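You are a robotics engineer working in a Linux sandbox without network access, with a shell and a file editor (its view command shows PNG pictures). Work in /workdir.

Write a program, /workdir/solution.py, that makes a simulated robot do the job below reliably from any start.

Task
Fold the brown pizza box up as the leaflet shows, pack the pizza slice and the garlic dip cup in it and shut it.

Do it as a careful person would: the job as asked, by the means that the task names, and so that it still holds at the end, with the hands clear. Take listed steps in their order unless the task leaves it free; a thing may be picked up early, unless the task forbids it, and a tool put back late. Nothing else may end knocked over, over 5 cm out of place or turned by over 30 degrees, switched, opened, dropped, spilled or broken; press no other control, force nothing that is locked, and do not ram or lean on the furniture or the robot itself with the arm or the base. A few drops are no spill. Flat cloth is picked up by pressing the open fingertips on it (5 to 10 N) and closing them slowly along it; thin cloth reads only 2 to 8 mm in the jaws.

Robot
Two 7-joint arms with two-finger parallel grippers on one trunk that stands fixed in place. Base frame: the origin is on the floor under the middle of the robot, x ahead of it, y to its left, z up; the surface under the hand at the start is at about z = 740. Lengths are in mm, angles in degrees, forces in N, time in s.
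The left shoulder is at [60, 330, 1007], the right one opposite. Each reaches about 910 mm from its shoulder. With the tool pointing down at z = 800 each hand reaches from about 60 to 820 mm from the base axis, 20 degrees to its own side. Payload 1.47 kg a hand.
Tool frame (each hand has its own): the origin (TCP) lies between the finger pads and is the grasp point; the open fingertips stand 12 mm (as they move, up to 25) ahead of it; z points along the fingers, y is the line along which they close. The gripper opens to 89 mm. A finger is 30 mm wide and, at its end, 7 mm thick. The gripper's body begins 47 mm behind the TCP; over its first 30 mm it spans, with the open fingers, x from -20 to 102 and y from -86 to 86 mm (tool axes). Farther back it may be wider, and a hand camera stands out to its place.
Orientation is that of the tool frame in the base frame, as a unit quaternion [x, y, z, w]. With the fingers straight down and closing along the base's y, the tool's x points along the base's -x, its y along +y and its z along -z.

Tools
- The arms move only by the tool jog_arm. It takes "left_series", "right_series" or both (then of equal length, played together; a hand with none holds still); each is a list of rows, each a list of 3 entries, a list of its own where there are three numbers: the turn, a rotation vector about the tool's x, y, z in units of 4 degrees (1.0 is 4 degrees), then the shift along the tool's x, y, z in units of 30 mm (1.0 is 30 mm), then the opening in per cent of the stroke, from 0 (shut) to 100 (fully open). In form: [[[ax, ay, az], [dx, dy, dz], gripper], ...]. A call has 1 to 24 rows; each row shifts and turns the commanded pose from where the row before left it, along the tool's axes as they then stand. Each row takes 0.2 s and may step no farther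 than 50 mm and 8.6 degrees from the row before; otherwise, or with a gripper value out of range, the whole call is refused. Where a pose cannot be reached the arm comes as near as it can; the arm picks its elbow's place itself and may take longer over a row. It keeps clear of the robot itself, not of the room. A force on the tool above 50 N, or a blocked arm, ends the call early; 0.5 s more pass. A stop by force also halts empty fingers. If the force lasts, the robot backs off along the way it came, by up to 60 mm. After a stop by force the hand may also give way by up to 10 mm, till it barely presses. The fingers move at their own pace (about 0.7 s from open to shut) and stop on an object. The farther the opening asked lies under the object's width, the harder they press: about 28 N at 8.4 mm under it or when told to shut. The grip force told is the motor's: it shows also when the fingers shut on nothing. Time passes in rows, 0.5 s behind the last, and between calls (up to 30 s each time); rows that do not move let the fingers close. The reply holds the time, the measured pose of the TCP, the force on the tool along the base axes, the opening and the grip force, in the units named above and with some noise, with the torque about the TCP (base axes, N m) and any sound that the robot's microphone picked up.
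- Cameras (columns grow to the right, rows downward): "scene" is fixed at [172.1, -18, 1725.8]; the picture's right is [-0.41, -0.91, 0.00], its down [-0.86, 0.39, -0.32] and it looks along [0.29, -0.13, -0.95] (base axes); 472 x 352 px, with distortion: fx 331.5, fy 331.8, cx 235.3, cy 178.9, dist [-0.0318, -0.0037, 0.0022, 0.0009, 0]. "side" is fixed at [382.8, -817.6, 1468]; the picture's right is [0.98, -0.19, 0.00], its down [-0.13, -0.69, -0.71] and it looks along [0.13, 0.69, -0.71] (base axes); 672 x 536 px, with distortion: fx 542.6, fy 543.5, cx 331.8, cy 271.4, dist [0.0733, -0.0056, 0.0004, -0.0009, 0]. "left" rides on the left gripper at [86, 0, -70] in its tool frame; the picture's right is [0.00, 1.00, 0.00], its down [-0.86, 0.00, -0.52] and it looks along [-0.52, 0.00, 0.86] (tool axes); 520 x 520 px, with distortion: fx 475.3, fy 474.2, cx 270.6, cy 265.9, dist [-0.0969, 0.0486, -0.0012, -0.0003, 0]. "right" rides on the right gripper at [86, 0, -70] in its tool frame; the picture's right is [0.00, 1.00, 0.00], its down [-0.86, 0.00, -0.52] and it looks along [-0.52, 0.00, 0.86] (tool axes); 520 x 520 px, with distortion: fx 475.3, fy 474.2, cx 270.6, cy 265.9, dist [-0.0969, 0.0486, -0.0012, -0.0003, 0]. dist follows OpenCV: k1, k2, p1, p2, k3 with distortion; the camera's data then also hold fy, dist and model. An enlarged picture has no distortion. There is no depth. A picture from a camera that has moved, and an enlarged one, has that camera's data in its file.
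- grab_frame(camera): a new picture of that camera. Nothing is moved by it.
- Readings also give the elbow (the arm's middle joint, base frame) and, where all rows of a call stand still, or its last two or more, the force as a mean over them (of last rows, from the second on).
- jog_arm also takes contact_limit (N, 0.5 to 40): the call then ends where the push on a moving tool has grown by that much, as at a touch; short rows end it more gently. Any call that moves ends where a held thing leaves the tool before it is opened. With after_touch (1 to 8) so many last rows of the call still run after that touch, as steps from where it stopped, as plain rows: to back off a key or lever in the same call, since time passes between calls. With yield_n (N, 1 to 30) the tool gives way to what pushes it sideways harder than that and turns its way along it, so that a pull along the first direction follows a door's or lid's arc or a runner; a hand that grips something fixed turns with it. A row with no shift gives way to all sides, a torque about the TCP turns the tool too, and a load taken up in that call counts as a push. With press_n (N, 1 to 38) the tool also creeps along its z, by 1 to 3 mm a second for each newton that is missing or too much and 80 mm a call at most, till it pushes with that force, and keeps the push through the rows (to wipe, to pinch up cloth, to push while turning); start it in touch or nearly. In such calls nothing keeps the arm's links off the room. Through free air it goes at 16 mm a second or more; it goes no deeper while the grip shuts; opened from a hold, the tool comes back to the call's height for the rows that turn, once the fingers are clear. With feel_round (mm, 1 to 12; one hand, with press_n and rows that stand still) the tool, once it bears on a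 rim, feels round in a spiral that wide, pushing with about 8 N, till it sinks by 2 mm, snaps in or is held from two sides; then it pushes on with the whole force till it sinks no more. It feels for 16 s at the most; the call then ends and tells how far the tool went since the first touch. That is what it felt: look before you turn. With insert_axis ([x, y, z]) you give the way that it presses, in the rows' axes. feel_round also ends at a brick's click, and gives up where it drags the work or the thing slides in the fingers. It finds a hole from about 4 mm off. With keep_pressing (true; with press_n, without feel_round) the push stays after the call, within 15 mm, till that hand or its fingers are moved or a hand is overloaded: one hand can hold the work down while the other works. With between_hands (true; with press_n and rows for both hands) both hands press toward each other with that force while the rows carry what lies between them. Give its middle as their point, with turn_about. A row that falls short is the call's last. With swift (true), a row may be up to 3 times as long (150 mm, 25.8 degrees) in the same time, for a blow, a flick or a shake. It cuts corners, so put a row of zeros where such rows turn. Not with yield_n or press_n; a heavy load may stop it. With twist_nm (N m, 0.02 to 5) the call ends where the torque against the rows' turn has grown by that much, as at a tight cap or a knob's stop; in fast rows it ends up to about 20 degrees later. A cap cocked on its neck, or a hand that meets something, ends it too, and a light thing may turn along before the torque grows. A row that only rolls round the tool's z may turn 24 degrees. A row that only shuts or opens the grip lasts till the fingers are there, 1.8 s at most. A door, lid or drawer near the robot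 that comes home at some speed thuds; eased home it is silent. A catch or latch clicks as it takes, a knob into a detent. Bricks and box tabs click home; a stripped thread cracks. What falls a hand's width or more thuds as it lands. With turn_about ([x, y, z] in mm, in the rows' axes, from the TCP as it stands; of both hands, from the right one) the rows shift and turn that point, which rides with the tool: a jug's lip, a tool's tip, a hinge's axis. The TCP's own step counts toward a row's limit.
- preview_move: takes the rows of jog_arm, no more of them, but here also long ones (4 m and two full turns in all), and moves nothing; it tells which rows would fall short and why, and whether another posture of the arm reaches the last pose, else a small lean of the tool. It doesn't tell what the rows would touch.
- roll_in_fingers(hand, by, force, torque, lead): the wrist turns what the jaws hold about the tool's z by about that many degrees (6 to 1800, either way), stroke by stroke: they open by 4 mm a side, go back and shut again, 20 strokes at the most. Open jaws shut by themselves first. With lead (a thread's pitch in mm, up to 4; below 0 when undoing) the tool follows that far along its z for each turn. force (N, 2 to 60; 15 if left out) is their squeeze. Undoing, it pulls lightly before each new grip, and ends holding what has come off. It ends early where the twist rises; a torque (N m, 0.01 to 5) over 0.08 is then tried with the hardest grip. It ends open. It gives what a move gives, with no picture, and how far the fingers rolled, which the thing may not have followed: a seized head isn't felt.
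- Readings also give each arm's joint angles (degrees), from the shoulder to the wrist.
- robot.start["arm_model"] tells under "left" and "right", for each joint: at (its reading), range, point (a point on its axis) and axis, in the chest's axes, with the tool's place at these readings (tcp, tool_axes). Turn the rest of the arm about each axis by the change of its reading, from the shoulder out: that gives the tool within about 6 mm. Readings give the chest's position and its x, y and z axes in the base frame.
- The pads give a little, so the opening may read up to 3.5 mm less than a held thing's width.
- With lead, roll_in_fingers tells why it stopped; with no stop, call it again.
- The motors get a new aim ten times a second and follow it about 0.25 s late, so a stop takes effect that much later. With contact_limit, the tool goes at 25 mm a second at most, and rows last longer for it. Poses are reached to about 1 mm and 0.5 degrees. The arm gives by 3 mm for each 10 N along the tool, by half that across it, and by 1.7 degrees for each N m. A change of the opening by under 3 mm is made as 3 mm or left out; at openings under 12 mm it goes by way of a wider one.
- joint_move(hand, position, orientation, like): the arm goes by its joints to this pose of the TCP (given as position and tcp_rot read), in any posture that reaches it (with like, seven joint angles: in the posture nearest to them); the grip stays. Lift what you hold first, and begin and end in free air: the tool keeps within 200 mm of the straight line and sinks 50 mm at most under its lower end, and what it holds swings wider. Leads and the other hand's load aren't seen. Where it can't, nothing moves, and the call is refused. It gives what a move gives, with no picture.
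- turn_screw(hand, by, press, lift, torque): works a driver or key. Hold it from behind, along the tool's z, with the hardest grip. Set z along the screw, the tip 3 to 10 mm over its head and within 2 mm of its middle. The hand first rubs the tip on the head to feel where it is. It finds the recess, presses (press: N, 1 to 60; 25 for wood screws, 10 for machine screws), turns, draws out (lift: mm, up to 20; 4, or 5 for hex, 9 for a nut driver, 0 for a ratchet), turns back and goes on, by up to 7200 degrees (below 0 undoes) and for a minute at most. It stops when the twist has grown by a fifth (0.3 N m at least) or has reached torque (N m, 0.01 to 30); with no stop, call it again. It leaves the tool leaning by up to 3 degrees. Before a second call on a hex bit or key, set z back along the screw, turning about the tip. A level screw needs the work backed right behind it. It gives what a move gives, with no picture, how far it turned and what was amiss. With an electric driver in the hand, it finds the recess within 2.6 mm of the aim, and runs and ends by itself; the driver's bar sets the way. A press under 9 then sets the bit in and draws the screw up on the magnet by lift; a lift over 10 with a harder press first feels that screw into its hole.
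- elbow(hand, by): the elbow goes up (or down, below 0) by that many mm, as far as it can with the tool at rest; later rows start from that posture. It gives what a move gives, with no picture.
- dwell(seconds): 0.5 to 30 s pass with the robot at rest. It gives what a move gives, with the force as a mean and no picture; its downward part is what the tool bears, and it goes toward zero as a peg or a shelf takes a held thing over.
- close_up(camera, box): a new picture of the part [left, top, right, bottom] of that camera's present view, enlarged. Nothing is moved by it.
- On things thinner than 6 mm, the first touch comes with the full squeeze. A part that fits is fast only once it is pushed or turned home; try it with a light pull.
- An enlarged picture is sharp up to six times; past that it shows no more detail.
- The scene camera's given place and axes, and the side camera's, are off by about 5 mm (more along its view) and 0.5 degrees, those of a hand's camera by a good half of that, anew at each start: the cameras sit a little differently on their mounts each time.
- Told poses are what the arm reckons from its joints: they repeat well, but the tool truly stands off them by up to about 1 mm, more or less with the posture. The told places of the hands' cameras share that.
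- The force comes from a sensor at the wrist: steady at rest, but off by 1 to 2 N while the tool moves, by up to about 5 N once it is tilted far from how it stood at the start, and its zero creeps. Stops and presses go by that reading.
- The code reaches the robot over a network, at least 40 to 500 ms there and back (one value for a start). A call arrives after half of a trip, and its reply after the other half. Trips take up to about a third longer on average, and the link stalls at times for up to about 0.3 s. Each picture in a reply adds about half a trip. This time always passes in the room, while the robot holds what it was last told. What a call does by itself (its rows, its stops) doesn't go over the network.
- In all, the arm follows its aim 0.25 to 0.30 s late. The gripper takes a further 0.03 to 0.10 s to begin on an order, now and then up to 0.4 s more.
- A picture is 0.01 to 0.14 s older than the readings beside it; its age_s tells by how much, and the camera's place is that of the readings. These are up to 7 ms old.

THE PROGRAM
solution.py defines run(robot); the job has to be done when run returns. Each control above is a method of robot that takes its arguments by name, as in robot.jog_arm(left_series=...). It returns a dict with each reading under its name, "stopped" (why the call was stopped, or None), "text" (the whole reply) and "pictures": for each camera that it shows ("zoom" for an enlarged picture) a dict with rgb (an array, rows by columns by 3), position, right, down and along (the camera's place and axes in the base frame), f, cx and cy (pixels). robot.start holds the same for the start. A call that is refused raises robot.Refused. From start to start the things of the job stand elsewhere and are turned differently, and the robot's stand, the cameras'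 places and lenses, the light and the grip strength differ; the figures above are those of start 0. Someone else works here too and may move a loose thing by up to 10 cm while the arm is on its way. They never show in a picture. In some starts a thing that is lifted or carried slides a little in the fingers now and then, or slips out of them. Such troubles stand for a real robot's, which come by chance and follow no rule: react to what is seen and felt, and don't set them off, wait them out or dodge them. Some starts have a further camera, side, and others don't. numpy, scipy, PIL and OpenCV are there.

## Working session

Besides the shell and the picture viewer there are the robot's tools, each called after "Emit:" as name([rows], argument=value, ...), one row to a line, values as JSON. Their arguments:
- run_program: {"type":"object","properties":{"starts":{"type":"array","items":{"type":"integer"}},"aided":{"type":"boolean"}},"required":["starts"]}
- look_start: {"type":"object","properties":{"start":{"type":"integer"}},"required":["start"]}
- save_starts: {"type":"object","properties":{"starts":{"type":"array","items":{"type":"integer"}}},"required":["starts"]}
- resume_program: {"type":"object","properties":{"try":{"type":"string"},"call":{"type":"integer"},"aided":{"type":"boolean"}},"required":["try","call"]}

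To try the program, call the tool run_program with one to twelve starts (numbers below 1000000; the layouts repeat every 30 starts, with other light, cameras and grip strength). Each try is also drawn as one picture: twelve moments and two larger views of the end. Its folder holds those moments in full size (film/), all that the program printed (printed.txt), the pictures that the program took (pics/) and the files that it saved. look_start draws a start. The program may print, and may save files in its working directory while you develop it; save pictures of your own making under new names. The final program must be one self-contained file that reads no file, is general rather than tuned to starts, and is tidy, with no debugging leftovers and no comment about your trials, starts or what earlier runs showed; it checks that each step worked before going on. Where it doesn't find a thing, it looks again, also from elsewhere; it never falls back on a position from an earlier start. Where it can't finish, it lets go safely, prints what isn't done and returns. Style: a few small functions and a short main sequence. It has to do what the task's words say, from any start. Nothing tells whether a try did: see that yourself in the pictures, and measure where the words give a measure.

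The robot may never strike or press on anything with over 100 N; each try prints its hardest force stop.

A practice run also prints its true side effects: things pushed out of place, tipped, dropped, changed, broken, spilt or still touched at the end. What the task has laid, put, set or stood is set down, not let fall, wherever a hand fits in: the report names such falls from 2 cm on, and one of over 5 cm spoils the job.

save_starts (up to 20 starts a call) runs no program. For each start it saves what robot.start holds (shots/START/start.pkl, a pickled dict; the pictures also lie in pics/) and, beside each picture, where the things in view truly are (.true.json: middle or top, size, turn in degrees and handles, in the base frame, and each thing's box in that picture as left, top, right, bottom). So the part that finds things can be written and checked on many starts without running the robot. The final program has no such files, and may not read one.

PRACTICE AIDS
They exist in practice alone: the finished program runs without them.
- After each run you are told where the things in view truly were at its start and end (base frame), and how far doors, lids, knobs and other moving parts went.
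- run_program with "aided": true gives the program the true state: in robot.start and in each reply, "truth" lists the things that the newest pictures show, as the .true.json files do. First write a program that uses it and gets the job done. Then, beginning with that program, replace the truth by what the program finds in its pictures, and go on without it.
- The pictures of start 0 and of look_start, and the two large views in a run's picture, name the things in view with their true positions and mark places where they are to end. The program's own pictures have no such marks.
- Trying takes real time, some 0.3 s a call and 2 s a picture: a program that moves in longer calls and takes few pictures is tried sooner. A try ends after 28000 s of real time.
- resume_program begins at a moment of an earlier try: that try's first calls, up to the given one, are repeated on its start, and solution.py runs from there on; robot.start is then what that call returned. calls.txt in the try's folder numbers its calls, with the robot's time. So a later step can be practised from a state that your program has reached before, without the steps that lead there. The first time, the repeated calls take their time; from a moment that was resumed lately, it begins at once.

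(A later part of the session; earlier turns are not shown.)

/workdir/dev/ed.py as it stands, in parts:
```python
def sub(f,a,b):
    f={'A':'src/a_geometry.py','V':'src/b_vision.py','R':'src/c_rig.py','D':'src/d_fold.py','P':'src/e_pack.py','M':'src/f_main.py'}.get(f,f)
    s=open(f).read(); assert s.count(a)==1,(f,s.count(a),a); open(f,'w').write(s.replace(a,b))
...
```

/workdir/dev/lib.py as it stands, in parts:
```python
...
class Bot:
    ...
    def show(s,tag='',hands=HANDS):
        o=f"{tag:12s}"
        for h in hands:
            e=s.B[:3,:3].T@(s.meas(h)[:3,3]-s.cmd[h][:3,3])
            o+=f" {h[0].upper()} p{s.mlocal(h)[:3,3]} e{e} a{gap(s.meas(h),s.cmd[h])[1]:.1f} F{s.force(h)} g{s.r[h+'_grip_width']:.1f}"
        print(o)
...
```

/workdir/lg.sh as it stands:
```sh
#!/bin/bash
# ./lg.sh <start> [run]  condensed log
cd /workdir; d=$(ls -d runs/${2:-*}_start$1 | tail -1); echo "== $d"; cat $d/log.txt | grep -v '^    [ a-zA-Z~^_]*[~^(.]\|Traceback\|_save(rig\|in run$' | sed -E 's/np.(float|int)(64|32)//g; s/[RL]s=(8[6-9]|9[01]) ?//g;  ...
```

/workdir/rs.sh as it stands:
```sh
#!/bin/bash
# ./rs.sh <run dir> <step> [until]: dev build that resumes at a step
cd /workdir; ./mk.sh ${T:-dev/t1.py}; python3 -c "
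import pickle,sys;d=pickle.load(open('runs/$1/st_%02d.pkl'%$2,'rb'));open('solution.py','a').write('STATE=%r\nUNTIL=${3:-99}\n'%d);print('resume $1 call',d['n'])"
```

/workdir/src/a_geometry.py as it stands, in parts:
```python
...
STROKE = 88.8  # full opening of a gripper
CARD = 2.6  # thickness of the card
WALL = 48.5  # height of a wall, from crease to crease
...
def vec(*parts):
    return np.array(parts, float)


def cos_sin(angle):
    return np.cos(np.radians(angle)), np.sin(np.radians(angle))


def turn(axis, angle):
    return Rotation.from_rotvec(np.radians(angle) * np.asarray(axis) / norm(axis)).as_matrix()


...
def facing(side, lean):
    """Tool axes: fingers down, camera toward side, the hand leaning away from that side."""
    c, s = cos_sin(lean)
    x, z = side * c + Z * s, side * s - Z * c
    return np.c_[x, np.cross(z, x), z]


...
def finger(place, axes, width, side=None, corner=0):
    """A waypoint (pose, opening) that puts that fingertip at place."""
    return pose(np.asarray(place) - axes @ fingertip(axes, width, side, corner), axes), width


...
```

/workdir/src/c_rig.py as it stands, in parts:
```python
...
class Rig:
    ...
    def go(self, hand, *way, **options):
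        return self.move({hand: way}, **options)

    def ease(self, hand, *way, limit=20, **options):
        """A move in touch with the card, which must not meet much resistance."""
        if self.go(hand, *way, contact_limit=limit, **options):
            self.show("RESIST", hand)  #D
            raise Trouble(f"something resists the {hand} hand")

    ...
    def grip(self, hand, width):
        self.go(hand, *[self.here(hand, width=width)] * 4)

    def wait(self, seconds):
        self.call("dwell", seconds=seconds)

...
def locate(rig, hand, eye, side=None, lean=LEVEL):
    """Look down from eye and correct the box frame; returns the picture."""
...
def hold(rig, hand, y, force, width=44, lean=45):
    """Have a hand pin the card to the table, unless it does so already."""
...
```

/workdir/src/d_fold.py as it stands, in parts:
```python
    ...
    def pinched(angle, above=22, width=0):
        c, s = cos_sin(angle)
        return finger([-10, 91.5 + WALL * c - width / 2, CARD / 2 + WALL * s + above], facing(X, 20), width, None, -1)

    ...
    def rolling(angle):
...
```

```bash
cd /workdir && cat src/d_fold.py src/e_pack.py src/f_main.py dev/t1.py dev/ed.py
```

```text
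# ---------------------------------------------------------------- folding

def standing(rig, picture, hinge, out, length):
    """The angle of a raised panel, seen from its inner side: where its edge begins to hide the table."""
    angles = np.arange(30, 126)
    c, s = (part[:, None, None] for part in cos_sin(angles))
    edge = hinge + np.arange(-20, 21, 5)[:, None] * np.cross(out, Z)
    edge = edge + length * (c * out + s * Z) + CARD / 2 * (s * out + (1 - c) * Z)
    hidden = (picture.at(apply(rig.box, edge)) > BROWN - .1).mean(1) > .5
    return int(angles[hidden.argmax()])


def lift(rig, hand, hinge, out, length, axes, top):
    """Raise a flat panel by the grip of a pad pressed against its edge."""
    tip, grip = fingertip(axes, STROKE, out, -1), 12

    def beside(height):
        return finger(hinge + (length + 6) * out + height * Z, axes, STROKE, out, -1)

    rig.go(hand, beside(90), beside(35))
    rig.ease(hand, beside(6), limit=4)
    zero = rig.force(hand)
    rig.nudge(hand, -9 * Z, step=2, contact_limit=2)
    ground = rig.point(hand, tip)[2]
    rig.nudge(hand, -7 * out - Z, step=3)
    for _ in range(5):
        if (rig.force(hand) - zero) @ out > grip - 1:
            break
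        rig.push(hand, tip, -out, zero + grip * out + 2 * Z)
    print(f" lift z0={ground:.1f} at={(rig.point(hand, tip) - hinge) @ out - length:.1f} F0={zero} F={rig.force(hand) - zero}")  #D
    for _ in range(10):
        angle = np.degrees(np.arcsin(np.clip((rig.point(hand, tip)[2] - ground) / length, 0, 1)))
        if angle > top or (rig.force(hand) - zero) @ out < 2:
            break
        (c0, s0), (c, s) = cos_sin(angle), cos_sin(angle + 8)
        bend = min(240, 18 * (angle + 8)) / length
        rig.push(hand, tip, length * ((c - c0) * out + (s - s0) * Z),
                 zero + (grip * c + bend * s) * out + (grip * s - bend * c) * Z)
        print(f"  z={rig.point(hand, tip)[2] - ground:.1f} F={rig.force(hand) - zero} {_angles(rig)}")  #D


def crease(rig, hinge, out, length, axes, eye, bend, wanted, width=STROKE):
    """Fold a flat panel over with the right hand, so far that it springs back to the wanted angle."""
    radius, axes = length - 8, turn(np.cross(out, Z), -2) @ axes

    def behind(angle):
        c, s = cos_sin(angle)
        reach, height = ((length * c, np.clip(length * s - 9, 2, radius)) if angle <= 90
                         else (radius * c, radius * s + CARD / 2 * (1 - c)))
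        return finger(hinge + (reach + CARD / 2 * s - 2) * out + height * Z, axes,
                      np.interp(angle, [30, 80], [STROKE, width]), out, -1)

    def beside(reach, height):
        return finger(hinge + (length + reach) * out + height * Z, axes, STROKE, out, -1)

    for attempt in range(4):
        angle = standing(rig, locate(rig, "right", eye), hinge, out, length)
        print("   standing", angle)  #D
        if angle >= wanted:
            return
        if attempt == 3:
            raise Trouble("the panel does not stay up")
        if angle > wanted - 20:
            bend += 5
        else:
            lift(rig, "right", hinge, out, length, axes, 30)
            rig.nudge("right", 24 * out - 5 * Z, step=4)
            rig.state("released")  #D
            rig.go("right", beside(12, 90))
            locate(rig, "right", eye)
        rig.go("right", beside(8, 90), beside(8, 10), beside(7, 2))
        rig.ease("right", *map(behind, range(15, min(bend, 136), 8)), step=6, limit=25)
        for angle in np.linspace(min(bend, 135), bend, 6)[1:]:
            rig.go("right", *[behind(angle)] * 2, step=3)
            rig.show(f" {angle:.0f}", "right")  #D
            if norm(rig.force("right")) > 24:
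                break
        rig.wait(4)
        rig.show("bent", "right")  #D
        rig.go("right", *map(behind, np.linspace(bend - 15, 60, 6)), step=12)
        rig.nudge("right", 10 * out + 50 * Z)


def fold_side(rig, sx):
    hold(rig, "left", 35, 32, width=36, lean=42)
    rig.flat -= {"sides", "front ears", "back ears"}
    crease(rig, vec(86.5 * sx, -25, 0), sx * X, WALL, facing(Y, 42), vec(0, -150, 300), 162, 85)


def fold_ear(rig, sx, sy):
    """Sweep an ear round with one finger while the other backs the side wall."""
    hand, holder, bend = ("left", "right", 146) if sy > 0 else ("right", "left", 152)
    corner, inward, axes = vec(86.5 * sx, 88.5 * sy, 0), -sx * X, facing(INWARD[hand], 25)
    eye = vec(0, 120, 300) if sy > 0 else vec(0, -170, 300)

    def behind(angle, height=36, radius=35):
        c, s = cos_sin(angle)
        across = radius * s - CARD / 2 * c - 5 * np.clip((100 - angle) / 20, 0, 1)
        width = np.interp(angle, [0, 70, 100, bend], [30, 60, 60, 35 * cos_sin(bend)[1] + CARD])
        return finger(corner + across * inward + (radius * c + CARD / 2 * s) * sy * Y + height * Z,
                      axes, width, inward, 1)

    hold(rig, holder, -40 * sy, 28)
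    locate(rig, hand, eye)
    rig.go(hand, behind(-65, 110, 45), behind(-65, 36, 45))
    rig.ease(hand, *map(behind, np.linspace(-50, bend, 20)), step=7)
    rig.wait(3)
    rig.show("ear", hand)  #D
    rig.go(hand, *map(behind, np.linspace(bend - 15, 70, 5)), behind(70, 90), step=12)
    outside = [[corner - out * inward + along * sy * Y + 30 * Z for out in (2, 8, 14)] for along in (20, 30, 40)]
    if (locate(rig, hand, eye).at(apply(rig.box, outside)) > BROWN).mean() > .25:
        raise Trouble("the ear still stands out")


def raise_front_wall(rig):
    """Lift the end of the front strip, then pinch it and carry the wall up against the ears."""
    hinge, axes = vec(-10, 143, 0), turn(X, -2) @ facing(X, 20)

    def under(reach, height, width=STROKE):
        return finger(hinge + reach * Y + height * Z, axes, width, Y, -1)

    def pinched(angle, above=22, width=0):
        c, s = cos_sin(angle)
        return finger([-10, 91.5 + WALL * c - width / 2, CARD / 2 + WALL * s + above], facing(X, 20), width, None, -1)

    hold(rig, "right", -40, 28)
    locate(rig, "left", vec(70, 130, 280), X, 16)
    rig.flat -= {"inner wall"}
    lift(rig, "left", hinge, Y, 50, axes, 46)
    rig.go("left", under(41, 36), under(55, 22), under(55, 3), step=10)
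    rig.state("released")  #D
    hook = [under(53 * c - 4, max(3, 53 * s - 12)) for c, s in map(cos_sin, range(14, 51, 6))]
    rig.ease("left", *hook, under(18, 31, 60), under(4, 26, 30), step=6, limit=25)
    rig.show("hooked", "left")  #D
    rig.go("left", *[pinched(0)] * 4)
    rig.show("pinched", "left")  #D
    if rig.width("left") < .5:
        raise Trouble("the front wall is not between the fingers")
    rig.flat -= {"front wall"}
    rig.ease("left", *map(pinched, range(6, 91, 6)), step=6, limit=25)
    rig.show("up", "left")  #D
    rig.go("left", *[pinched(90, 22, 16)] * 3)
    rig.show("open", "left")  #D
    rig.ease("left", pinched(90, 1, 16), limit=25)
    rig.show("low", "left")  #D
    rig.go("left", *[pinched(90, 1)] * 4)
    rig.show("deep", "left")  #D
    for a in (70, 50, 30, 12):  #D
        rig.ease("left", *[pinched(angle, 1) for angle in (a + 14, a + 7, a)], step=6, limit=25)  #D
        rig.show(f"{a}", "left")  #D
    rig.ease("left", *[pinched(angle, 1) for angle in range(18, 91, 6)], step=6, limit=25)
    rig.wait(3)
    rig.show("up", "left")  #D
    rig.grip("left", STROKE)
    rig.nudge("left", vec(0, 10, 60))


def roll_front_wall(rig):
    """Roll the inner wall over the ears and press it home till its tabs click into the slots."""
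    axes, tilt = facing(X, 20), 12

    def rolling(angle):
        radius = np.interp(angle, [60, 120, 160], [32, 39, 44])
        (c0, s0), (c, s) = cos_sin(np.clip(angle - 13, 0, 96)), cos_sin(angle)
        y = 91.5 - 6 * s0 - radius * s + CARD / 2 * c + 5 * np.clip((100 - angle) / 20, 0, 1)
        z = WALL + 6 * c0 + radius * c + CARD / 2 * (1 + s)
        lean = np.interp(angle, [90, 158], [-15, tilt])
        c, s = cos_sin(lean)
        width = 42 if angle < 90 else np.clip((94 - y) * c + max(0, (50 - z) * s), 9, 46)
        return finger([-14, y, z], turn(X, lean) @ axes, width, -Y, -1)

    hold(rig, "right", -40, 28)
    locate(rig, "left", vec(70, 55, 300), X, 16)
    start = [finger([-14, y, z], turn(X, -15) @ axes, 42, -Y, -1)
             for y, z in ((180, 130), (180, 62), (150, 62), (125, 75))]
    rig.go("left", *start[:2])
    rig.heard = ""
    rig.ease("left", *start[2:], *map(rolling, range(0, 101, 10)), step=6, limit=25)
    rig.show("100", "left")  #D
    for angle in (115, 130, 145, 158):
        rig.go("left", rolling(angle), step=4)
        rig.show(f"{angle}", "left")  #D
    across, span = vec(0, *cos_sin(tilt)), rig.here("left")[1]
    for _ in range(6):
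        width = rig.here("left")[1] - 4
        closed = max(width + 2, rig.width("left") - 4)
        rig.go("left", *[rig.here("left", across * (span - closed) / 2, width)] * 3)
        rig.show(f"w{width:.0f}", "left")  #D
        span = closed
    rig.grip("left", 35)
    rig.show("open", "left")  #D
    rig.nudge("left", 60 * Z)
    above = [finger([-14, 88.5, z], facing(X, 10), 0, None, -1) for z in (70, 70, 70, 58)]
    rig.go("left", *above)
    rig.nudge("left", -12 * Z, step=2, contact_limit=3)
    for _ in range(4):
        rig.show("top", "left")  #D
        if rig.heard.count("click") >= 2:
            break
        rig.nudge("left", -2.5 * Z)
        rig.wait(1)
    rig.nudge("left", 80 * Z)
    if "click" not in rig.heard:
        raise Trouble("the tabs do not click in")
    rig.flat -= {"slots"}


def fold_wing(rig, sx):
    hold(rig, "left", -178, 32, width=36, lean=42)
    rig.flat -= {"wings"}
    crease(rig, vec(83 * sx, -240, 0), sx * X, 40, facing(Y, 42), vec(0, -310, 300), 165, 88)


def fold_flap(rig):
    hold(rig, "left", -178, 32, width=36, lean=42)
    crease(rig, vec(-30, -312, 0), -Y, 41, facing(X, 20), vec(0, -310, 300), 115, 58, width=30)
    rig.flat -= {"flap"}



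def along(angle):
    """The way from the back hinge to the lid's end, when that is raised by angle."""
    c, s = cos_sin(angle)
    return vec(0, -c, s)


def on_lid(wall, lid, reach, flap=0, beyond=0):
    """A point on the outside, reach along the lid and beyond along the flap, at these fold angles."""
    return (vec(0, -91.5, CARD / 2) + WALL * along(wall) + reach * along(wall + lid)
            + beyond * along(wall + lid + flap) + CARD / 2 * along(wall + lid + flap - 90))


def raise_back_wall(rig):
    """Carry the lid upright by its flap, then let it lean back as far as its crease takes it."""
    def by_flap(wall, width=0, above=0):
        flap = np.interp(wall, [0, 50], [75, 50])
        place = on_lid(wall, 0, 172, flap, 15 + above) - CARD / 2 * along(wall + flap - 90)
        return finger(place, turn(X, 90 - wall - flap) @ facing(X, 5), width, None, -1)

    hold(rig, "left", 30, 15)
    locate(rig, "right", vec(0, -260, 320))
    rig.go("right", by_flap(0, 40, 70))
    rig.ease("right", by_flap(0, 40), limit=6)
    rig.grip("right", 0)
    rig.show("flap", "right")  #D
    if rig.width("right") < .5:
        raise Trouble("the flap is not between the fingers")
    rig.flat -= {"lid"}
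    rig.ease("right", *map(by_flap, range(5, 91, 5)), step=14)
    rig.wait(4)
    rig.show("upright")  #D
    if rig.width("right") < .5:
        raise Trouble("the flap has slipped out")
    rig.go("right", *map(by_flap, range(85, 49, -5)), step=20)
    rig.grip("right", 60)
    rig.go("right", by_flap(50, 60, 50))
    rig.nudge("right", vec(0, -90, 20))
    release(rig)


# ---------------------------------------------------------------- packing and shutting

SHOULDER = vec(60, 330, TABLE)  # the spot under the left one, in the base frame
CARRY = 62  # how high the food is lifted, to pass over the walls


def heading(azimuth):
    return vec(*cos_sin(azimuth), 0)


def seek(rig, name):
    """Look over the table for a food; returns its frame in the base frame."""
    for x, y in ((480, -40), (620, 60), (400, 130), (560, -200)):
        go_high(rig, "left", x, y)
        spot = find_food(rig.picture("left"), name)
        if spot is not None:
            return spot
    raise Trouble(f"the {name} is not to be seen")


def pick(rig, name):
    """Take a food from above and lift it; returns the hand's azimuth and lean."""
    spot, size = seek(rig, name), FOOD[name]["size"]
    for _ in range(5):
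        place, away = apply(inv(rig.box), spot[:3, 3]), (spot[:3, 3] - SHOULDER) @ rig.box[:3, :3]
        outward = np.degrees(np.arctan2(away[1], away[0]))
        azimuth = outward - 20
        if size[0] > size[1]:
            azimuth = outward + (rotvec(inv(rig.box) @ spot)[2] - outward + 140) % 180 - 140
        rig.go("left", view(place + 260 * Z, heading(np.clip(azimuth, outward - 50, outward + 30))))
        seen = find_food(rig.picture("left"), name)
        last, spot = spot, seek(rig, name) if seen is None else seen
        rig.food(name, spot)  #D
        if seen is not None and norm((spot - last)[:3, 3]) < 3:
            break
    else:
        raise Trouble(f"the {name} does not keep still")
    axes = turn(np.cross(away, Z), np.clip((norm(away) - 680) / 4, 0, 25)) @ facing(heading(azimuth), 0)
    place, tip = apply(inv(rig.box), spot[:3, 3]), fingertip(axes, size[1])
    low = pose(place + (4 + 15 * abs(axes[2, 0]) + size[1] / 2 * abs(axes[2, 1])) * Z - axes @ tip, axes)
    rig.go("left", (pose(80 * Z) @ low, size[1] + 20))
    seen = find_food(rig.picture("left"), name)
    if seen is None or norm((seen - spot)[:3, 3]) > 12:
        raise Trouble(f"the {name} has moved")
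    rig.go("left", (pose(28 * Z) @ low, size[1] + 20))
    rig.ease("left", (low, size[1] + 20), limit=4)
    rig.grip("left", FOOD[name]["opening"])
    rig.wait(.5)
    rig.show(f"grip {rig.reading['left_grip_force']}", "left")  #D
    rig.nudge("left", CARRY * Z, step=12)
    rig.show(f"lift {rig.reading['left_grip_force']}", "left")  #D
    rig.picture("left")  #D
    return pose(place, turn(Z, azimuth)), low


def pack(rig, name):
    locate(rig, "left", vec(0, 20, 300))
    spot, low = pick(rig, name)
    goal = vec(*FOOD[name]["place"], CARD + .5)
    start, grasp = rotvec(spot)[2], inv(spot) @ low
    way = [pose(spot[:3, 3] + t * (goal - spot[:3, 3]) + CARRY * Z,
                turn(Z, start + t * (FOOD[name]["azimuth"] - start))) @ grasp for t in (1 / 3, 2 / 3, 1)]
    rig.go("left", *[(frame, FOOD[name]["opening"]) for frame in way], step=20, swing=6)
    rig.show(f"over {rig.reading['left_grip_force']}", "left")  #D
    rig.picture("left")  #D
    rig.ease("left", rig.here("left", -CARRY * Z), limit=6)
    rig.show(f"down {rig.reading['left_grip_force']}", "left")  #D
    rig.grip("left", FOOD[name]["size"][1] + 10)
    rig.nudge("left", 80 * Z, step=15)
    rig.food(name, find_food(locate(rig, "left", vec(0, 20, 300)), name, True))  #D


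def shut(rig):
    """The right hand brings the lid over from behind; the left tucks the flap in and presses it home."""
    def behind(wall, lid, reach, off=0):
        axes, out = facing(Y, 60 - lid / 5), along(wall + lid - 90)
        return finger(on_lid(wall, lid, reach) + out * (off + 15 * abs(axes[:, 0] @ out)), axes, 50)

    def stop(y, z):
        return finger([0, y, z], facing(-Y, 50), 50, None, 1)

    def tuck(lid, flap, beyond=23, off=0):
        return finger(on_lid(90, lid, 172, flap, beyond) + off * along(lid + flap), facing(-Y, 30), 50, None, 1)

    def on_top(lid, above=0):
        return finger(on_lid(90, lid, 160) + above * Z, facing(-Y, 35), 50, None, -1)

    locate(rig, "left", vec(0, 20, 300))
    rig.move({"left": [stop(135, 110), stop(105, 42)],
              "right": [finger([0, -350, 220], facing(Y, 30), 50), finger([0, -340, 60], facing(Y, 60), 50)]})
    rig.ease("left", stop(94, 42), limit=6)
    rig.go("right", behind(25, 0, 150, 10))
    rig.go("right", *[behind(wall, 0, 150) for wall in range(30, 86, 5)], step=20)
    rig.show("90")  #D
    rig.go("right", behind(88, 0, 50), step=15)
    rig.go("right", *[behind(90, lid, 50) for lid in range(10, 71, 5)], step=4)
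    rig.show("70")  #D
    rig.nudge("left", 30 * Y)
    rig.go("left", tuck(68, 55, off=30), tuck(68, 55, off=10))
    rig.go("left", *[tuck(70, flap) for flap in (70, 85, 100, 118)], step=4)
    rig.show("tuck")  #D
    for lid in (75, 79):
        rig.move({"left": [tuck(lid, 118, 21)], "right": [behind(90, lid + 2, 50)]}, step=4)
        rig.show(f"in{lid}")  #D
    rig.nudge("left", vec(0, 20, 8), step=5)
    rig.go("left", rig.here("left", vec(0, 10, 50)), on_top(76, 8))
    rig.show("out")  #D
    for lid in (83, 87, 90):
        rig.move({"left": [on_top(lid)], "right": [behind(90, lid + 2, 50)]}, step=4)
        rig.show(f"down{lid}")  #D
    rig.go("left", on_top(95), step=4, contact_limit=8)
    rig.nudge("left", -2 * Z)
    rig.wait(5)
    rig.show("top")  #D
    rig.nudge("left", 30 * Z, step=8)
    rig.nudge("right", 4 * Z)
    rig.nudge("right", vec(0, -20, 60))
    release(rig)
    rig.wait(10)
    rig.picture("left")  #D
    rig.state("end")  #D


# ---------------------------------------------------------------- the job

STEPS = [
    ("make room", make_room), ("calibrate the cameras", calibrate),
    ("near side wall", fold_side, -1), ("far side wall", fold_side, 1),
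    ("near front ear", fold_ear, -1, 1), ("far front ear", fold_ear, 1, 1),
    ("front wall", raise_front_wall), ("inner wall", roll_front_wall), ("make room for the lid", make_room),
    ("near back ear", fold_ear, -1, -1), ("far back ear", fold_ear, 1, -1),
    ("near wing", fold_wing, -1), ("far wing", fold_wing, 1), ("lid flap", fold_flap),
    ("back wall", raise_back_wall),
    ("pack the slice", pack, "pizza slice"), ("pack the cup", pack, "dip cup"), ("shut the lid", shut),
]

def run(robot):
    rig=Rig(robot); k0=_load(rig,STATE) if STATE else 0
    try:
        for k in range(k0,min(UNTIL,len(STEPS))):
            _save(rig,k); STEPS[k][1](rig,*STEPS[k][2:])
        _save(rig,k+1)
    except Exception: print(_tb.format_exc())
def sub(f,a,b):
    f={'A':'src/a_geometry.py','V':'src/b_vision.py','R':'src/c_rig.py','D':'src/d_fold.py','P':'src/e_pack.py','M':'src/f_main.py'}.get(f,f)
    s=open(f).read(); assert s.count(a)==1,(f,s.count(a),a); open(f,'w').write(s.replace(a,b))
def fn(f,name,new):
    """replace a whole top-level function"""
    import re
    f={'A':'src/a_geometry.py','V':'src/b_vision.py','R':'src/c_rig.py','D':'src/d_fold.py','P':'src/e_pack.py','M':'src/f_main.py'}.get(f,f)
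    s=open(f).read(); a=s.index(f'def {name}('); m=re.search(r'\n\n\n(?=\S)',s[a:]); b=a+m.start()+1 if m else len(s)
    open(f,'w').write(s[:a]+new.strip('\n')+'\n'+s[b:])
```

```bash
cd /workdir && cat dev/wrap.py && ls dev && ./lg.sh 13 047 && ./lg.sh 13 046; ls runs | tail -12
```

```text
# ---- dev wrapper
np.set_printoptions(precision=1,suppress=True,linewidth=200)
import pickle as _pk, traceback as _tb
_log=open('log.txt','w'); _q=open('q.txt','w')
def print(*a): _log.write(' '.join(map(str,a))+'\n'); _log.flush()
_AB={'right side':'Rs','left side':'Ls','right front ear':'Rfe','left front ear':'Lfe','front wall':'fw','wall top':'wt','inner wall':'iw','right back ear':'Rbe','left back ear':'Lbe','back wall':'bw','lid':'lid','right lid wing':'Rw','left lid wing':'Lw','lid flap':'fl'}
def _note(s,control,r,count=True):
    if not hasattr(s,'things'): s.things={}; s.n=0; s.fresh=[]
    s.n+=count
    for l in r.get('text','').split('\n'):
        if any(k in l for k in('heard','short','thud')): print('   >>',l[:160])
    if r.get('stopped') and 'as much as' not in r['stopped'] and 'left the tool' not in r['stopped']: print('   stopped:',r['stopped'][:110])
    t=r.get('truth') or []
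    if isinstance(t,dict): t=t.get('things',[])
    for x in t: s.things[x['name'].replace('brown pizza box ','')]=x
    s.fresh=[x['name'].replace('brown pizza box ','') for x in t]
    _q.write(f"{s.n} {control} {s.reading['left_joint angles']} {s.reading['right_joint angles']} {s.reading['left_position']} {s.reading['left_tcp_rot']} {s.reading['right_position']} {s.reading['right_tcp_rot']}\n"); _q.flush()
    if control=='grab_frame':
        for cam,p in r['pictures'].items():
            _pk.dump(dict(pic={k:v for k,v in p.items() if k!='rgb'},box=s.box,flat=set(s.flat),fix={h:v.copy() for h,v in s.fix.items()},truth=t,cam=cam),open(f'g_{s.n:03d}.pkl','wb'))
            cv2.imwrite(f'g_{s.n:03d}.png',p['rgb'][:,:,::-1])
def _angles(s): return ' '.join(f"{a}={s.things[n]['now']:.0f}" for n,a in _AB.items() if n in s.fresh and abs(s.things[n]['now'])>.5)
def _state(s,tag='',cam=None):
    if cam: s.call('grab_frame',camera=cam)
    b=s.things.get('brown pizza box'); o=''
    if b:
        c=apply(inv(s.box),b['centre']); yaw=(b['yaw']-rotvec(s.box)[2])%360-180
        o=f"box{c[:2]} yaw{yaw:.1f}"+(f" tilt{b['tilt']}" if b['tilt'] else '')+('' if 'brown pizza box' in s.fresh else '(stale)')
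    print(f"{tag:10s} #{s.n} t={s.reading['time_s']:.0f} {o} | {_angles(s)}")
def _show(s,tag='',*hands):
    o=f"{tag:10s}"
    for h in hands or HANDS:
        e=(s.measured(h)-s.aim[h][0])[:3,3]@s.box[:3,:3]
        o+=f" {h[0].upper()} p{s.point(h,vec(0,0,0))} e{e} F{s.force(h)} g{s.width(h):.1f}"
    print(o,'|',_angles(s))
def _snap(s,cam,name,centre=(0,0,20),size=200):
    if cam not in CAMS: CAMS[cam]=s.call('grab_frame',camera=cam)['pictures'][cam]
    c=CAMS[cam]; d=apply(s.box,centre)-c['position']; z=d@c['along']; u=c['cx']+c['f']*(d@c['right'])/z; v=c['cy']+c['f']*(d@c['down'])/z; w=size*c['f']/z; H,W=c['rgb'].shape[:2]
    c=s.call('close_up',camera=cam,box=[int(max(0,u-w)),int(max(0,v-.8*w)),int(min(W,u+w)),int(min(H,v+.8*w))])['pictures']['zoom']
    cv2.imwrite(f'snap_{s.n:03d}{name}.png',c['rgb'][:,:,::-1]); s.state(name)
CAMS={}
Rig.note,Rig.state,Rig.show,Rig.snap=_note,_state,_show,_snap
_init=Rig.__init__
def _new(s,robot):
    if 'arm_model' not in robot.start: robot.start['arm_model']=MODEL
    CAMS.update({k:v for k,v in (robot.start.get('pictures') or {}).items() if k in('scene','side')})
    _init(s,robot); s.note('start',robot.start,False)
Rig.__init__=_new

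def _food(s,name,spot):
    t=s.things.get('garlic dip cup' if 'cup' in name else name); o=''
    if t: o=f"true(box){apply(inv(s.box),t['centre'])} yaw{(t['yaw']+90-rotvec(s.box)[2])%180:.0f} tilt{t['tilt']}"
    if t and spot is not None: o+=f" err{(spot[:2,3]-t['centre'][:2])} {(rotvec(spot)[2]-t['yaw'])%180-90:.1f}"
    print(f"food #{s.n} {name} {'-' if spot is None else ''} {o}")
Rig.food=_food
def _save(s,k):
    print(f"STEP {k} {STEPS[k][0] if k<len(STEPS) else ''} #{s.n} t={s.reading['time_s']:.0f} at {s.box[:2,3]} {rotvec(s.box)[2]:.0f}")
    _pk.dump(dict(k=k,n=s.n,box=s.box.tolist(),flat=sorted(s.flat),fix={h:v.tolist() for h,v in s.fix.items()},holding=s.holding,pinned=s.pinned,aim={h:(v[0].tolist(),float(v[1])) for h,v in s.aim.items()}),open(f'st_{k:02d}.pkl','wb'))
def _load(s,d):
    s.n=d['n']; s.box=np.array(d['box']); s.flat=set(d['flat']); s.fix={h:np.array(v) for h,v in d['fix'].items()}; s.holding=tuple(d['holding']); s.pinned=d['pinned']; s.aim={h:(np.array(v[0]),v[1]) for h,v in d['aim'].items()}; return d['k']
STATE=None; UNTIL=99
col.py
e1.py
e2.py
e3.py
e4.py
e5.py
e6.py
e7.py
ed.py
fitc.py
go.py
kin.py
lay.py
lib.py
lib_v1.py
mock.py
mock2.py
mont.py
r2.py
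reach.py
steps.py
steps_v1.py
t1.py
t2.py
u.py
v2.py
vt1.py
vt2.py
wrap.py
== runs/047_start13
STEP 6 front wall #125 t=220 at [403.5 -200.8] 1
locate 73 #127 t=223 box[2. -0.6] yaw-0.2 | Rfe=84 Lfe=82 
 lift z0=-0.2 at=-2.7 F0=[-0.2 -0.3 0.6] F=[-0.3 12.6 2.7]
 z=7.1 F=[0.4 11.2 0.] Rfe=84 Lfe=82 fw=1 wt=3 iw=3 
 z=15.7 F=[-0. 13.1 1.4] Rfe=84 Lfe=82 fw=2 wt=7 iw=7 
 z=23.3 F=[0.2 11.7 2.3] Rfe=84 Lfe=82 fw=2 wt=12 iw=12 
 z=29.3 F=[0.3 11.1 3.4] Rfe=84 Lfe=82 wt=19 iw=18 
 z=35.2 F=[-0.3 10.4 5.] Rfe=84 Lfe=82 wt=22 iw=24 
 z=41.2 F=[-0. 8.4 6.] Rfe=84 Lfe=82 wt=22 iw=36 
released #140 t=242 box[2. -2.6] yaw-0.2 | Rfe=84 Lfe=82 wt=6 iw=13 
hooked L p[-2.6 135.1 54.9] e[1.8 2.1 0.1] F[0.1 3.1 2.] g30.4 | Rfe=84 Lfe=82 fw=5 wt=23 iw=52 
pinched L p[-2.9 141.9 51.7] e[1.4 1.9 0.4] F[0.8 3.1 2.4] g3.1 | Rfe=84 Lfe=82 fw=5 wt=24 iw=60 
up L p[-3.6 94.2 99.] e[0.6 2.7 -0.8] F[0.9 3.2 -2.5] g3.1 | Ls=84 fw=83 wt=4 iw=3 
open L p[-4.4 84.6 100.7] e[0.1 1.1 0.2] F[0.1 1.2 2.2] g16.0 | Ls=84 fw=76 wt=12 iw=28 
RESIST L p[-4.3 81. 101.2] F[-3.3 6.4 14.7] g7.6 | Ls=84 fw=91 wt=5 iw=5 
 line 722, in raise_front_wall
 line 384, in ease
<run_path>.Trouble: something resists the left hand

== 
041_start0
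041_start10
041_start13
042_start0
042_start10
042_start13
042_start2
043_start13
044_start13
045_start13
046_start0
047_start13ls: cannot access 'runs/046_start13': No such file or directory
cat: /log.txt: No such file or directory
```

View /workdir/start0/pics/000_side.png

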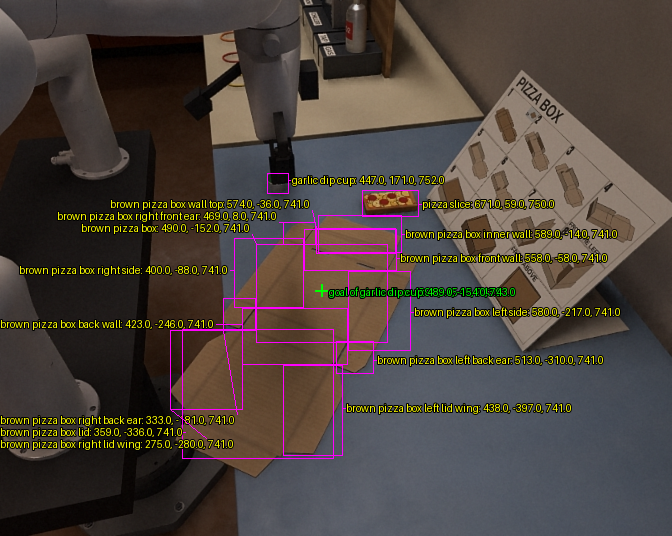

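```bash
cd /workdir && ls pics | head -40; ls runs | head -20; cat runs/047_start13/q.txt | tail -3
```

```text
blank.png
g.png
leaf.png
m.png
m0.png
m1.png
m2.png
003_start3
004_start3
005_start1
006_start1
007_start1
008_start1
009_start1
010_start1
011_start1
012_start1
013_start1
014_start1
015_start3
016_start1
017_start1
018_start1
019_start1
019_start4
020_start1
021_start1
143 jog_arm [32.1, 21.8, 26.3, 116.5, -42.9, 40.7, 89.7] [49.3, 26.3, -59.6, 143.6, 75.4, 71.9, -160.8] [397.4, -106.3, 839.0] [0.984, 0.011, 0.175, -0.003] [403.8, -251.3, 768.5] [0.641, 0.663, 0.273, -0.274]
144 jog_arm [32.9, 22.6, 26.3, 115.2, -43.2, 40.9, 90.3] [49.1, 26.5, -59.4, 143.4, 75.2, 72.3, -160.8] [396.8, -115.9, 840.7] [0.984, 0.012, 0.177, 0.002] [404.1, -251.4, 768.6] [0.641, 0.662, 0.272, -0.276]
145 jog_arm [33.6, 23.4, 26.1, 113.8, -43.0, 42.2, 89.7] [49.1, 26.6, -59.4, 143.3, 75.2, 72.3, -160.8] [397.0, -119.5, 841.2] [0.984, 0.008, 0.176, -0.004] [404.2, -251.4, 768.6] [0.641, 0.663, 0.272, -0.275]
```

View /workdir/pics/leaf.png

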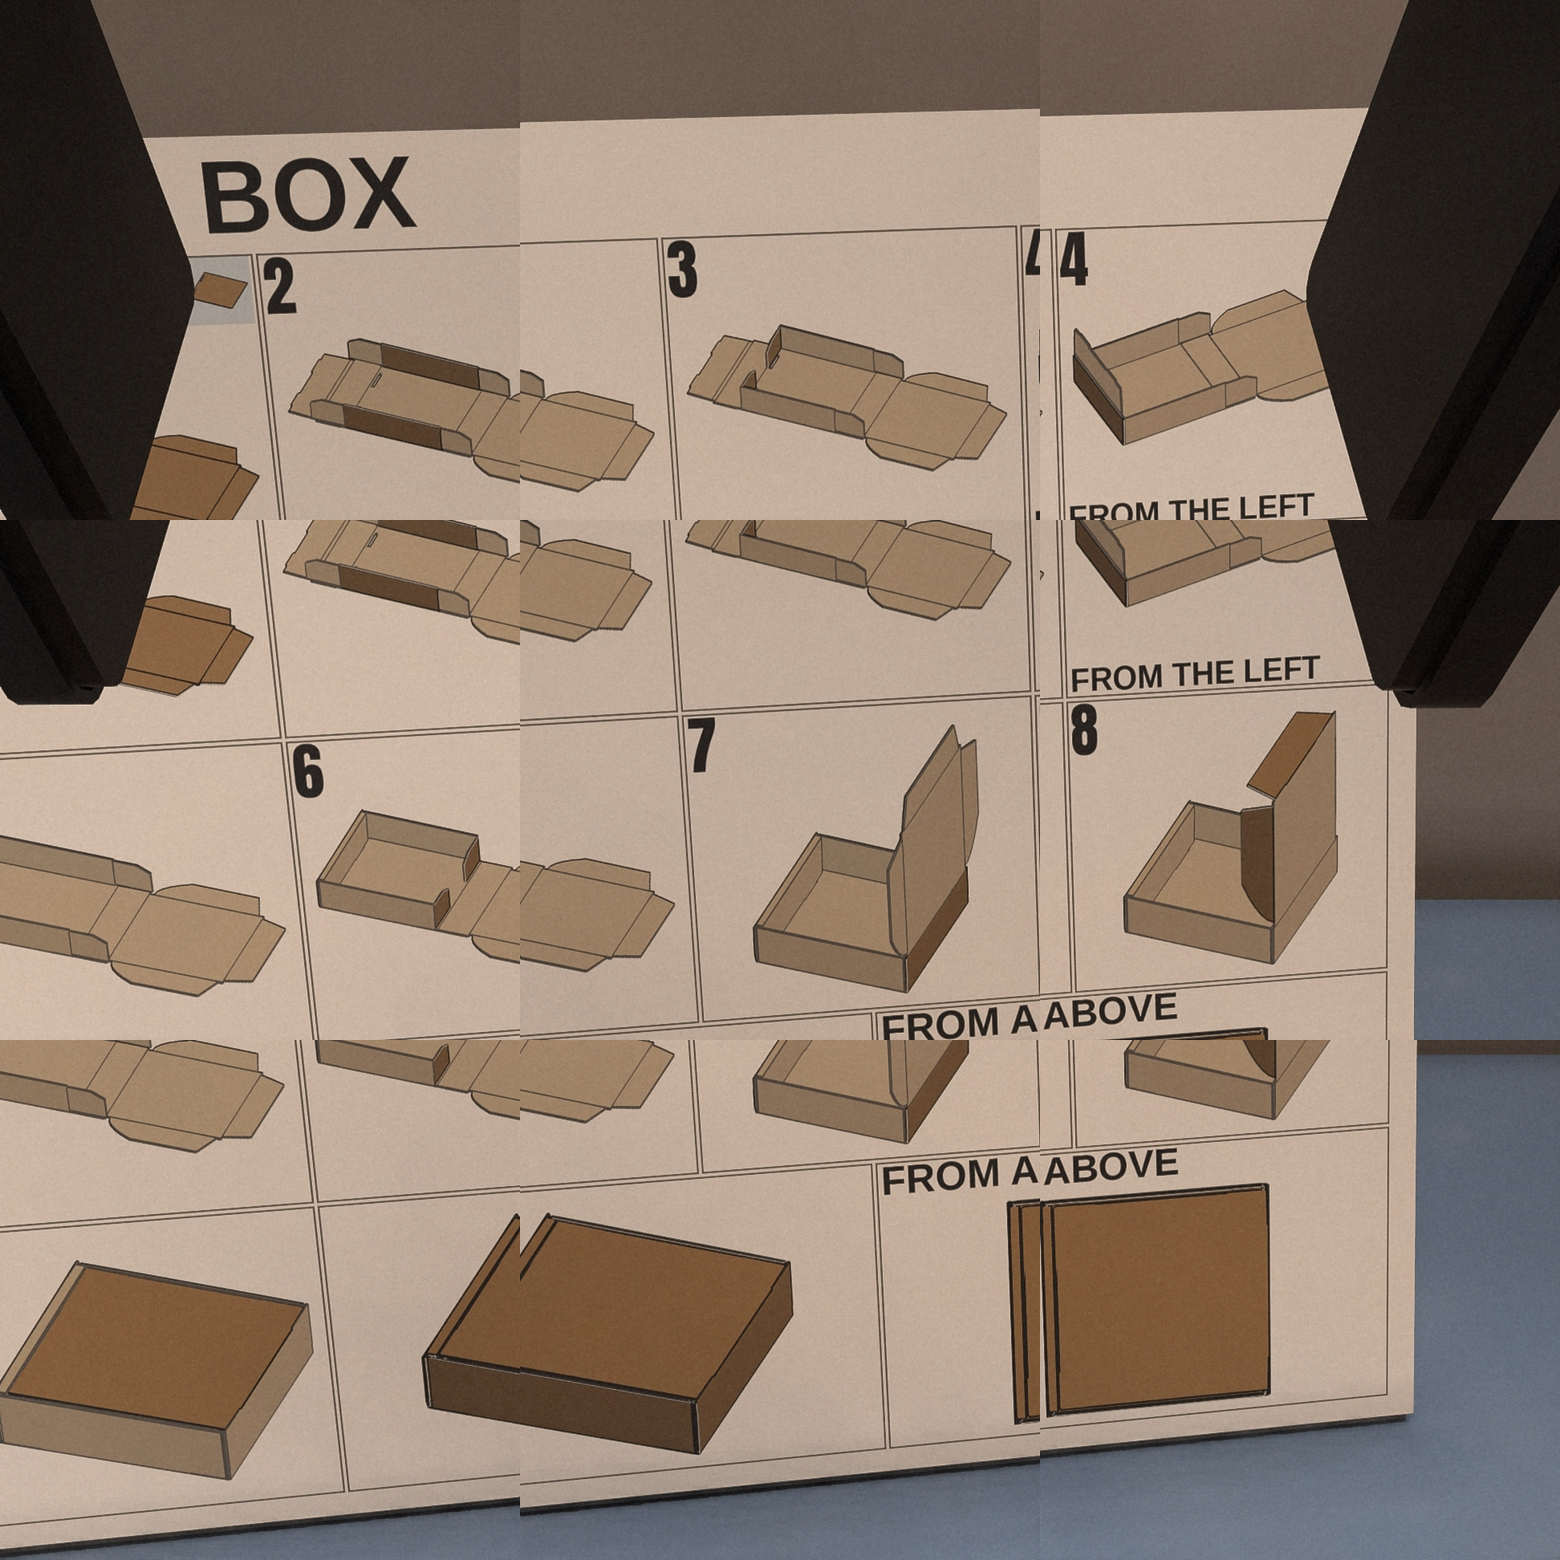

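```bash
cd /workdir && ./lg.sh 13 042 | sed -n '/STEP 6/,$p'; ./lg.sh 13 044;  ./lg.sh 0 046
```

```text
STEP 6 front wall #125 t=220 at [403.5 -200.8] 1
locate 80 #127 t=223 box[1.3 -0.2] yaw-0.2 | Rfe=84 Lfe=82 
 lift z0=-0.4 at=-1.8 F0=[-0.3 0. 0.4] F=[-0.7 11.5 3.4]
 z=8.9 F=[0.6 10.7 0.6] Rfe=84 Lfe=82 fw=1 wt=4 iw=4 
 z=15.9 F=[0.4 12.8 2.] Rfe=84 Lfe=82 fw=2 wt=8 iw=8 
 z=23.8 F=[-0.4 11.5 2.4] Rfe=84 Lfe=82 fw=2 wt=13 iw=13 
 z=30.6 F=[-0.7 12.1 4.9] Rfe=84 Lfe=82 wt=18 iw=21 
 z=36.5 F=[0.4 10.1 5.1] Rfe=84 Lfe=82 wt=18 iw=30 
released #138 t=240 box[1.3 -2.2] yaw-0.2 | Rfe=84 Lfe=82 wt=4 iw=10 
hooked L p[-7.3 133.9 44.5] e[1.1 0.9 -0.3] F[0.4 3.4 2.2] g30.9 | Rfe=84 Lfe=82 fw=7 wt=21 iw=54 
pinched L p[-7. 142.7 43.8] e[1.2 2.7 -0.2] F[0.8 4.7 1.9] g2.7 | Rfe=84 Lfe=82 fw=7 wt=24 iw=60 
up L p[-7. 92.2 89.8] e[1.2 0.7 -0.2] F[1.6 2.5 -1.3] g2.7 | Ls=84 fw=86 wt=4 iw=1 
STEP 7 inner wall #144 t=255 at [403.6 -200.8] 1
locate 10 #146 t=256 box[1.5 -0.1] yaw-0.3 | Ls=84 Rfe=84 Lfe=82 fw=46 wt=9 iw=16 
rolled L p[-7. 71.3 56.1] e[1.3 -7.4 16.] F[-1.6 1.3 26.2] g41.2 | Rs=85 Ls=84 fw=91 wt=29 iw=107 
w30 L p[-7.3 75.1 52.8] e[1. -2. 13.1] F[-2.8 7.3 24.3] g34.0 | fw=91 wt=37 iw=113 
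w26 L p[-6.9 79.8 43.6] e[1.4 -0.9 3.1] F[1.4 1.6 6.6] g26.0 | fw=90 wt=44 iw=119 
w22 L p[-8.6 81.9 41.2] F[0.1 -2.5 2.4] g23.1 | fw=90 wt=45 iw=123 
w18 L p[-8.8 83.4 42.] e[-0.2 -0.5 0.4] F[0.1 -1.5 1.] g19.9 | fw=90 wt=49 iw=122 
w14 L p[-8.7 84.9 42.] e[-0. -0.9 -0.] F[-0. -1.6 0.6] g16.4 | fw=91 wt=55 iw=122 
w10 L p[-8.9 86. 42.4] e[-0.2 -1.6 -0.] F[1. -4.4 -2.1] g14.5 | fw=91 wt=58 iw=121 
top L p[-3.1 88. 80.2] F[0.2 0.2 1.] g0.0 | Lfe=85 fw=51 wt=33 iw=86 
top L p[-3.4 87.4 79.4] e[-0.3 -0.6 1.7] F[-0.6 -0.3 3.] g0.0 | fw=52 wt=33 iw=86 
top L p[-3.2 86.5 78.9] e[-0.1 -1.5 3.7] F[-1.1 -0.2 5.3] g0.0 | fw=53 wt=33 iw=87 
top L p[-3.3 85.2 76.7] e[-0.2 -2.8 4.] F[-1.1 -1.4 5.7] g0.0 | fw=54 wt=34 iw=89 
 line 758, in roll_front_wall
<run_path>.Trouble: the tabs do not click in

== runs/044_start13
STEP 7 inner wall #144 t=255 at [403.6 -200.8] 1
locate 12 #146 t=256 box[-3.2 2.4] yaw-3.4 | Ls=84 Rfe=84 Lfe=82 fw=46 wt=9 iw=16 
50 L p[-8. 96. 97.1] e[0. -0.6 -0.2] F[-0.6 1. 3.1] g42.0 | Rs=85 Ls=83 fw=90 wt=17 iw=36 
65 L p[-7.9 97.4 87.6] e[0.2 -1.5 2.] F[0. -0.7 5.] g42.4 | Rs=85 Ls=83 fw=90 wt=21 iw=46 
80 L p[-7.6 102.4 76.8] e[0.4 -2.4 2.8] F[-1.1 -0.7 5.6] g42.4 | Rs=85 Ls=83 fw=83 wt=25 iw=72 
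90 L p[-8.4 92.5 74.] e[0.1 1.6 2.2] F[-2.4 7.2 9.9] g19.5 | Rs=85 Ls=83 Rfe=97 Lfe=94 fw=91 wt=19 iw=95 
100 L p[-7.8 88.9 72.5] e[0.8 1. 3.4] F[-2.1 6. 9.3] g23.5 | Rs=85 Ls=83 Rfe=97 Lfe=94 fw=91 wt=22 iw=94 
115 L p[-8.2 86.8 66.9] F[0.6 -0.3 0.6] g23.9 | Rs=85 Ls=84 fw=89 wt=19 iw=110 
125 L p[-7.8 80.5 63.2] e[0.5 0.8 2.3] F[0.1 4.2 6.1] g30.9 | Rs=85 Ls=84 fw=91 wt=20 iw=108 
135 L p[-7.8 76.5 55.9] e[0.4 0.7 2.5] F[0.4 4.3 6.9] g37.6 | Rs=85 Ls=84 fw=91 wt=19 iw=112 
145 L p[-7.5 76. 52.6] e[0.7 -0.3 4.9] F[-1.2 5.2 10.9] g37.6 | Rs=85 Ls=85 fw=91 wt=22 iw=114 
158 L p[-7.4 76. 50.9] e[0.8 -2.7 10.5] F[-0.3 5.8 18.6] g36.8 | Rs=85 Ls=85 fw=91 wt=26 iw=116 
w30 L p[-7.4 78.4 49.5] e[0.9 -0.8 9.] F[-1.5 8.4 18.6] g32.8 | fw=91 wt=31 iw=117 
w26 L p[-7.2 81.3 47.1] e[1. 0.1 6.2] F[-1.3 7.3 14.] g27.9 | fw=90 wt=34 iw=123 
w22 L p[-7.1 83. 46.5] e[1.1 -0.6 5.] F[-0.6 5.1 11.2] g24.8 | fw=90 wt=38 iw=124 
w18 L p[-7. 85.1 46.6] e[1.2 0. 4.8] F[0.2 4.8 9.5] g21.2 | fw=90 wt=45 iw=123 
w14 L p[-7. 87. 46.2] e[1.3 0.2 4.] F[0.8 6.1 10.1] g17.2 | fw=91 wt=53 iw=122 
w10 L p[-6.9 87.9 46.3] e[1.3 -0.9 3.7] F[1. 3.5 7.8] g15.1 | fw=91 wt=58 iw=122 
open L p[-7.5 87.9 47.] e[0.7 -1. 4.4] F[-1.4 -2.1 1.] g35.3 | fw=89 wt=46 iw=115 
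top L p[-3.9 87.2 81.] F[0.8 0.1 1.1] g0.0 | Rfe=85 Lfe=84 fw=46 wt=32 iw=88 
top L p[-3.8 86.9 80.3] e[0.1 -0.3 1.8] F[-0.4 -0.4 3.9] g0.0 | Rfe=85 Lfe=85 fw=46 wt=32 iw=89 
top L p[-3.9 86.3 79.1] e[0. -0.9 3.1] F[-1.5 -0.6 5.9] g0.0 | fw=47 wt=32 iw=90 
top L p[-3.7 85.3 77.8] e[0.2 -1.9 4.3] F[-1.5 -1. 6.9] g0.0 | fw=47 wt=32 iw=92 
 line 763, in roll_front_wall
<run_path>.Trouble: the tabs do not click in

== runs/046_start0
STEP 6 front wall #176 t=300 at [472.3 -162.3] -1
locate 86 #178 t=304 box[0.1 0.3] yaw0.1 | Ls=83 Rfe=82 Lfe=83 
 lift z0=0.4 at=-1.2 F0=[0.2 0.2 0.2] F=[-0.4 12.7 3.9]
 z=7.5 F=[-0.1 11. 0.2] Ls=83 Rfe=82 Lfe=83 fw=1 wt=3 iw=3 
 z=15.7 F=[-1.5 12. 1.3] Ls=83 Rfe=82 Lfe=83 fw=1 wt=8 iw=8 
 z=23.5 F=[0.2 12.8 3.] Ls=83 Rfe=82 Lfe=83 fw=2 wt=12 iw=12 
 z=30.0 F=[1.2 11.2 3.1] Ls=83 Rfe=82 Lfe=83 fw=2 wt=19 iw=15 
 z=36.0 F=[-0.5 10.5 5.1] Ls=83 Rfe=82 Lfe=83 wt=27 iw=19 
released #189 t=321 box[0.1 -1.7] yaw0.1 | Ls=83 Rfe=82 Lfe=83 wt=8 iw=4 
hooked L p[-7.3 133.7 46.1] e[1.1 0.7 1.3] F[1.1 3.1 1.6] g30.4 | Ls=83 Rfe=82 Lfe=83 fw=6 wt=37 iw=39 
pinched L p[-7. 141.6 44.1] e[1.2 1.6 0.8] F[-0.1 3.8 2.5] g2.8 | Ls=83 Rfe=82 Lfe=83 fw=5 wt=43 iw=42 
up L p[-7.9 93.8 89.2] e[0.3 2.3 -2.6] F[0.6 3.3 -5.7] g2.8 | Rs=85 Ls=82 fw=84 wt=8 iw=-2 
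RESIST L p[-8.1 92.7 87.] F[0.3 1.5 -0.2] g14.0 | Rs=85 Ls=82 fw=77 wt=21 iw=9 
 line 721, in raise_front_wall
 line 384, in ease
<run_path>.Trouble: something resists the left hand
```

```bash
cd /workdir && cat > /tmp/e.py <<'EOF'
import sys; sys.path.insert(0,'dev')
from ed import *
s=open('src/d_fold.py').read()
a=s.index('    rig.show("up", "left")  #D\n    rig.go("left", *[pinched(90, 22, 16)] * 3)'); b=s.index('    rig.wait(3)\n    rig.show("up", "left")  #D\n    rig.grip("left", STROKE)')
open('src/d_fold.py','w').write(s[:a]+s[b:])
sub('D','''    def pinched(angle, above=22, width=0):
        c, s = cos_sin(angle)
        return finger([-10, 91.5 + WALL * c - width / 2, CARD / 2 + WALL * s + above], facing(X, 20), width, None, -1)
''','''    def pinched(angle):
        c, s = cos_sin(angle)
        return finger([-10, 91.5 + WALL * c, 16 + WALL * s], facing(X, 20), 0, None, -1)
''')
s=open('src/d_fold.py').read()
a=s.index('    def rolling(angle):'); b=s.index('    across, span = vec(0')
new='''    def rolling(fold, wall=90):
        """Pushing close to the wall's top at first makes both of its creases take their share."""
        radius = np.interp(fold, [40, 70, 100, 130, 160], [12, 14, 16, 32, 44])
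        strip, inner = wall + np.clip(fold - 24, 12, 96), wall + fold
        _, y, z = (vec(0, 91.5, CARD / 2) + WALL * upward(wall) + 6 * upward(strip)
                   + radius * upward(inner) + CARD / 2 * upward(inner - 90))
        y += 6 * np.clip((95 - fold) / 25, 0, 1)  # the finger's back pushes first, then its pad
        lean = np.interp(fold, [90, 158], [-15, tilt])
        c, s = cos_sin(lean)
        width = np.clip((94 - y) * c + max(0, (50 - z) * s) + .7 * max(0, 125 - fold), 9, 44)
        return finger([-14, y, z], turn(X, lean) @ axes, width, -Y, -1)

    hold(rig, "right", -40, 28)
    locate(rig, "left", vec(70, 55, 300), X, 16)
    rig.go("left", *[finger([-14, 180, z], turn(X, -15) @ axes, 44, -Y, -1) for z in (130, 50)])
    rig.heard = ""
    rig.ease("left", *[rolling(25 + (wall - 40) / 3, wall) for wall in range(30, 91, 10)], step=6, limit=25)
    rig.show("wall", "left")  #D
    for fold in (55, 70, 85, 100, 115, 130, 145, 158):
        rig.go("left", rolling(fold - 7), rolling(fold), step=4)
        rig.show(f"{fold}", "left")  #D
'''
open('src/d_fold.py','w').write(s[:a]+new+s[b:])
sub('D','def standing(rig','''def upward(angle):
    """The way along a panel of the front that is raised by angle."""
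    return vec(0, *cos_sin(angle))


def standing(rig''')
sub('D','across, span = vec(0, *cos_sin(tilt)),','across, span = upward(tilt),')
EOF
python3 /tmp/e.py && ./rs.sh 042_start13 7 9
```

```text
resume 042_start13 call 144
```

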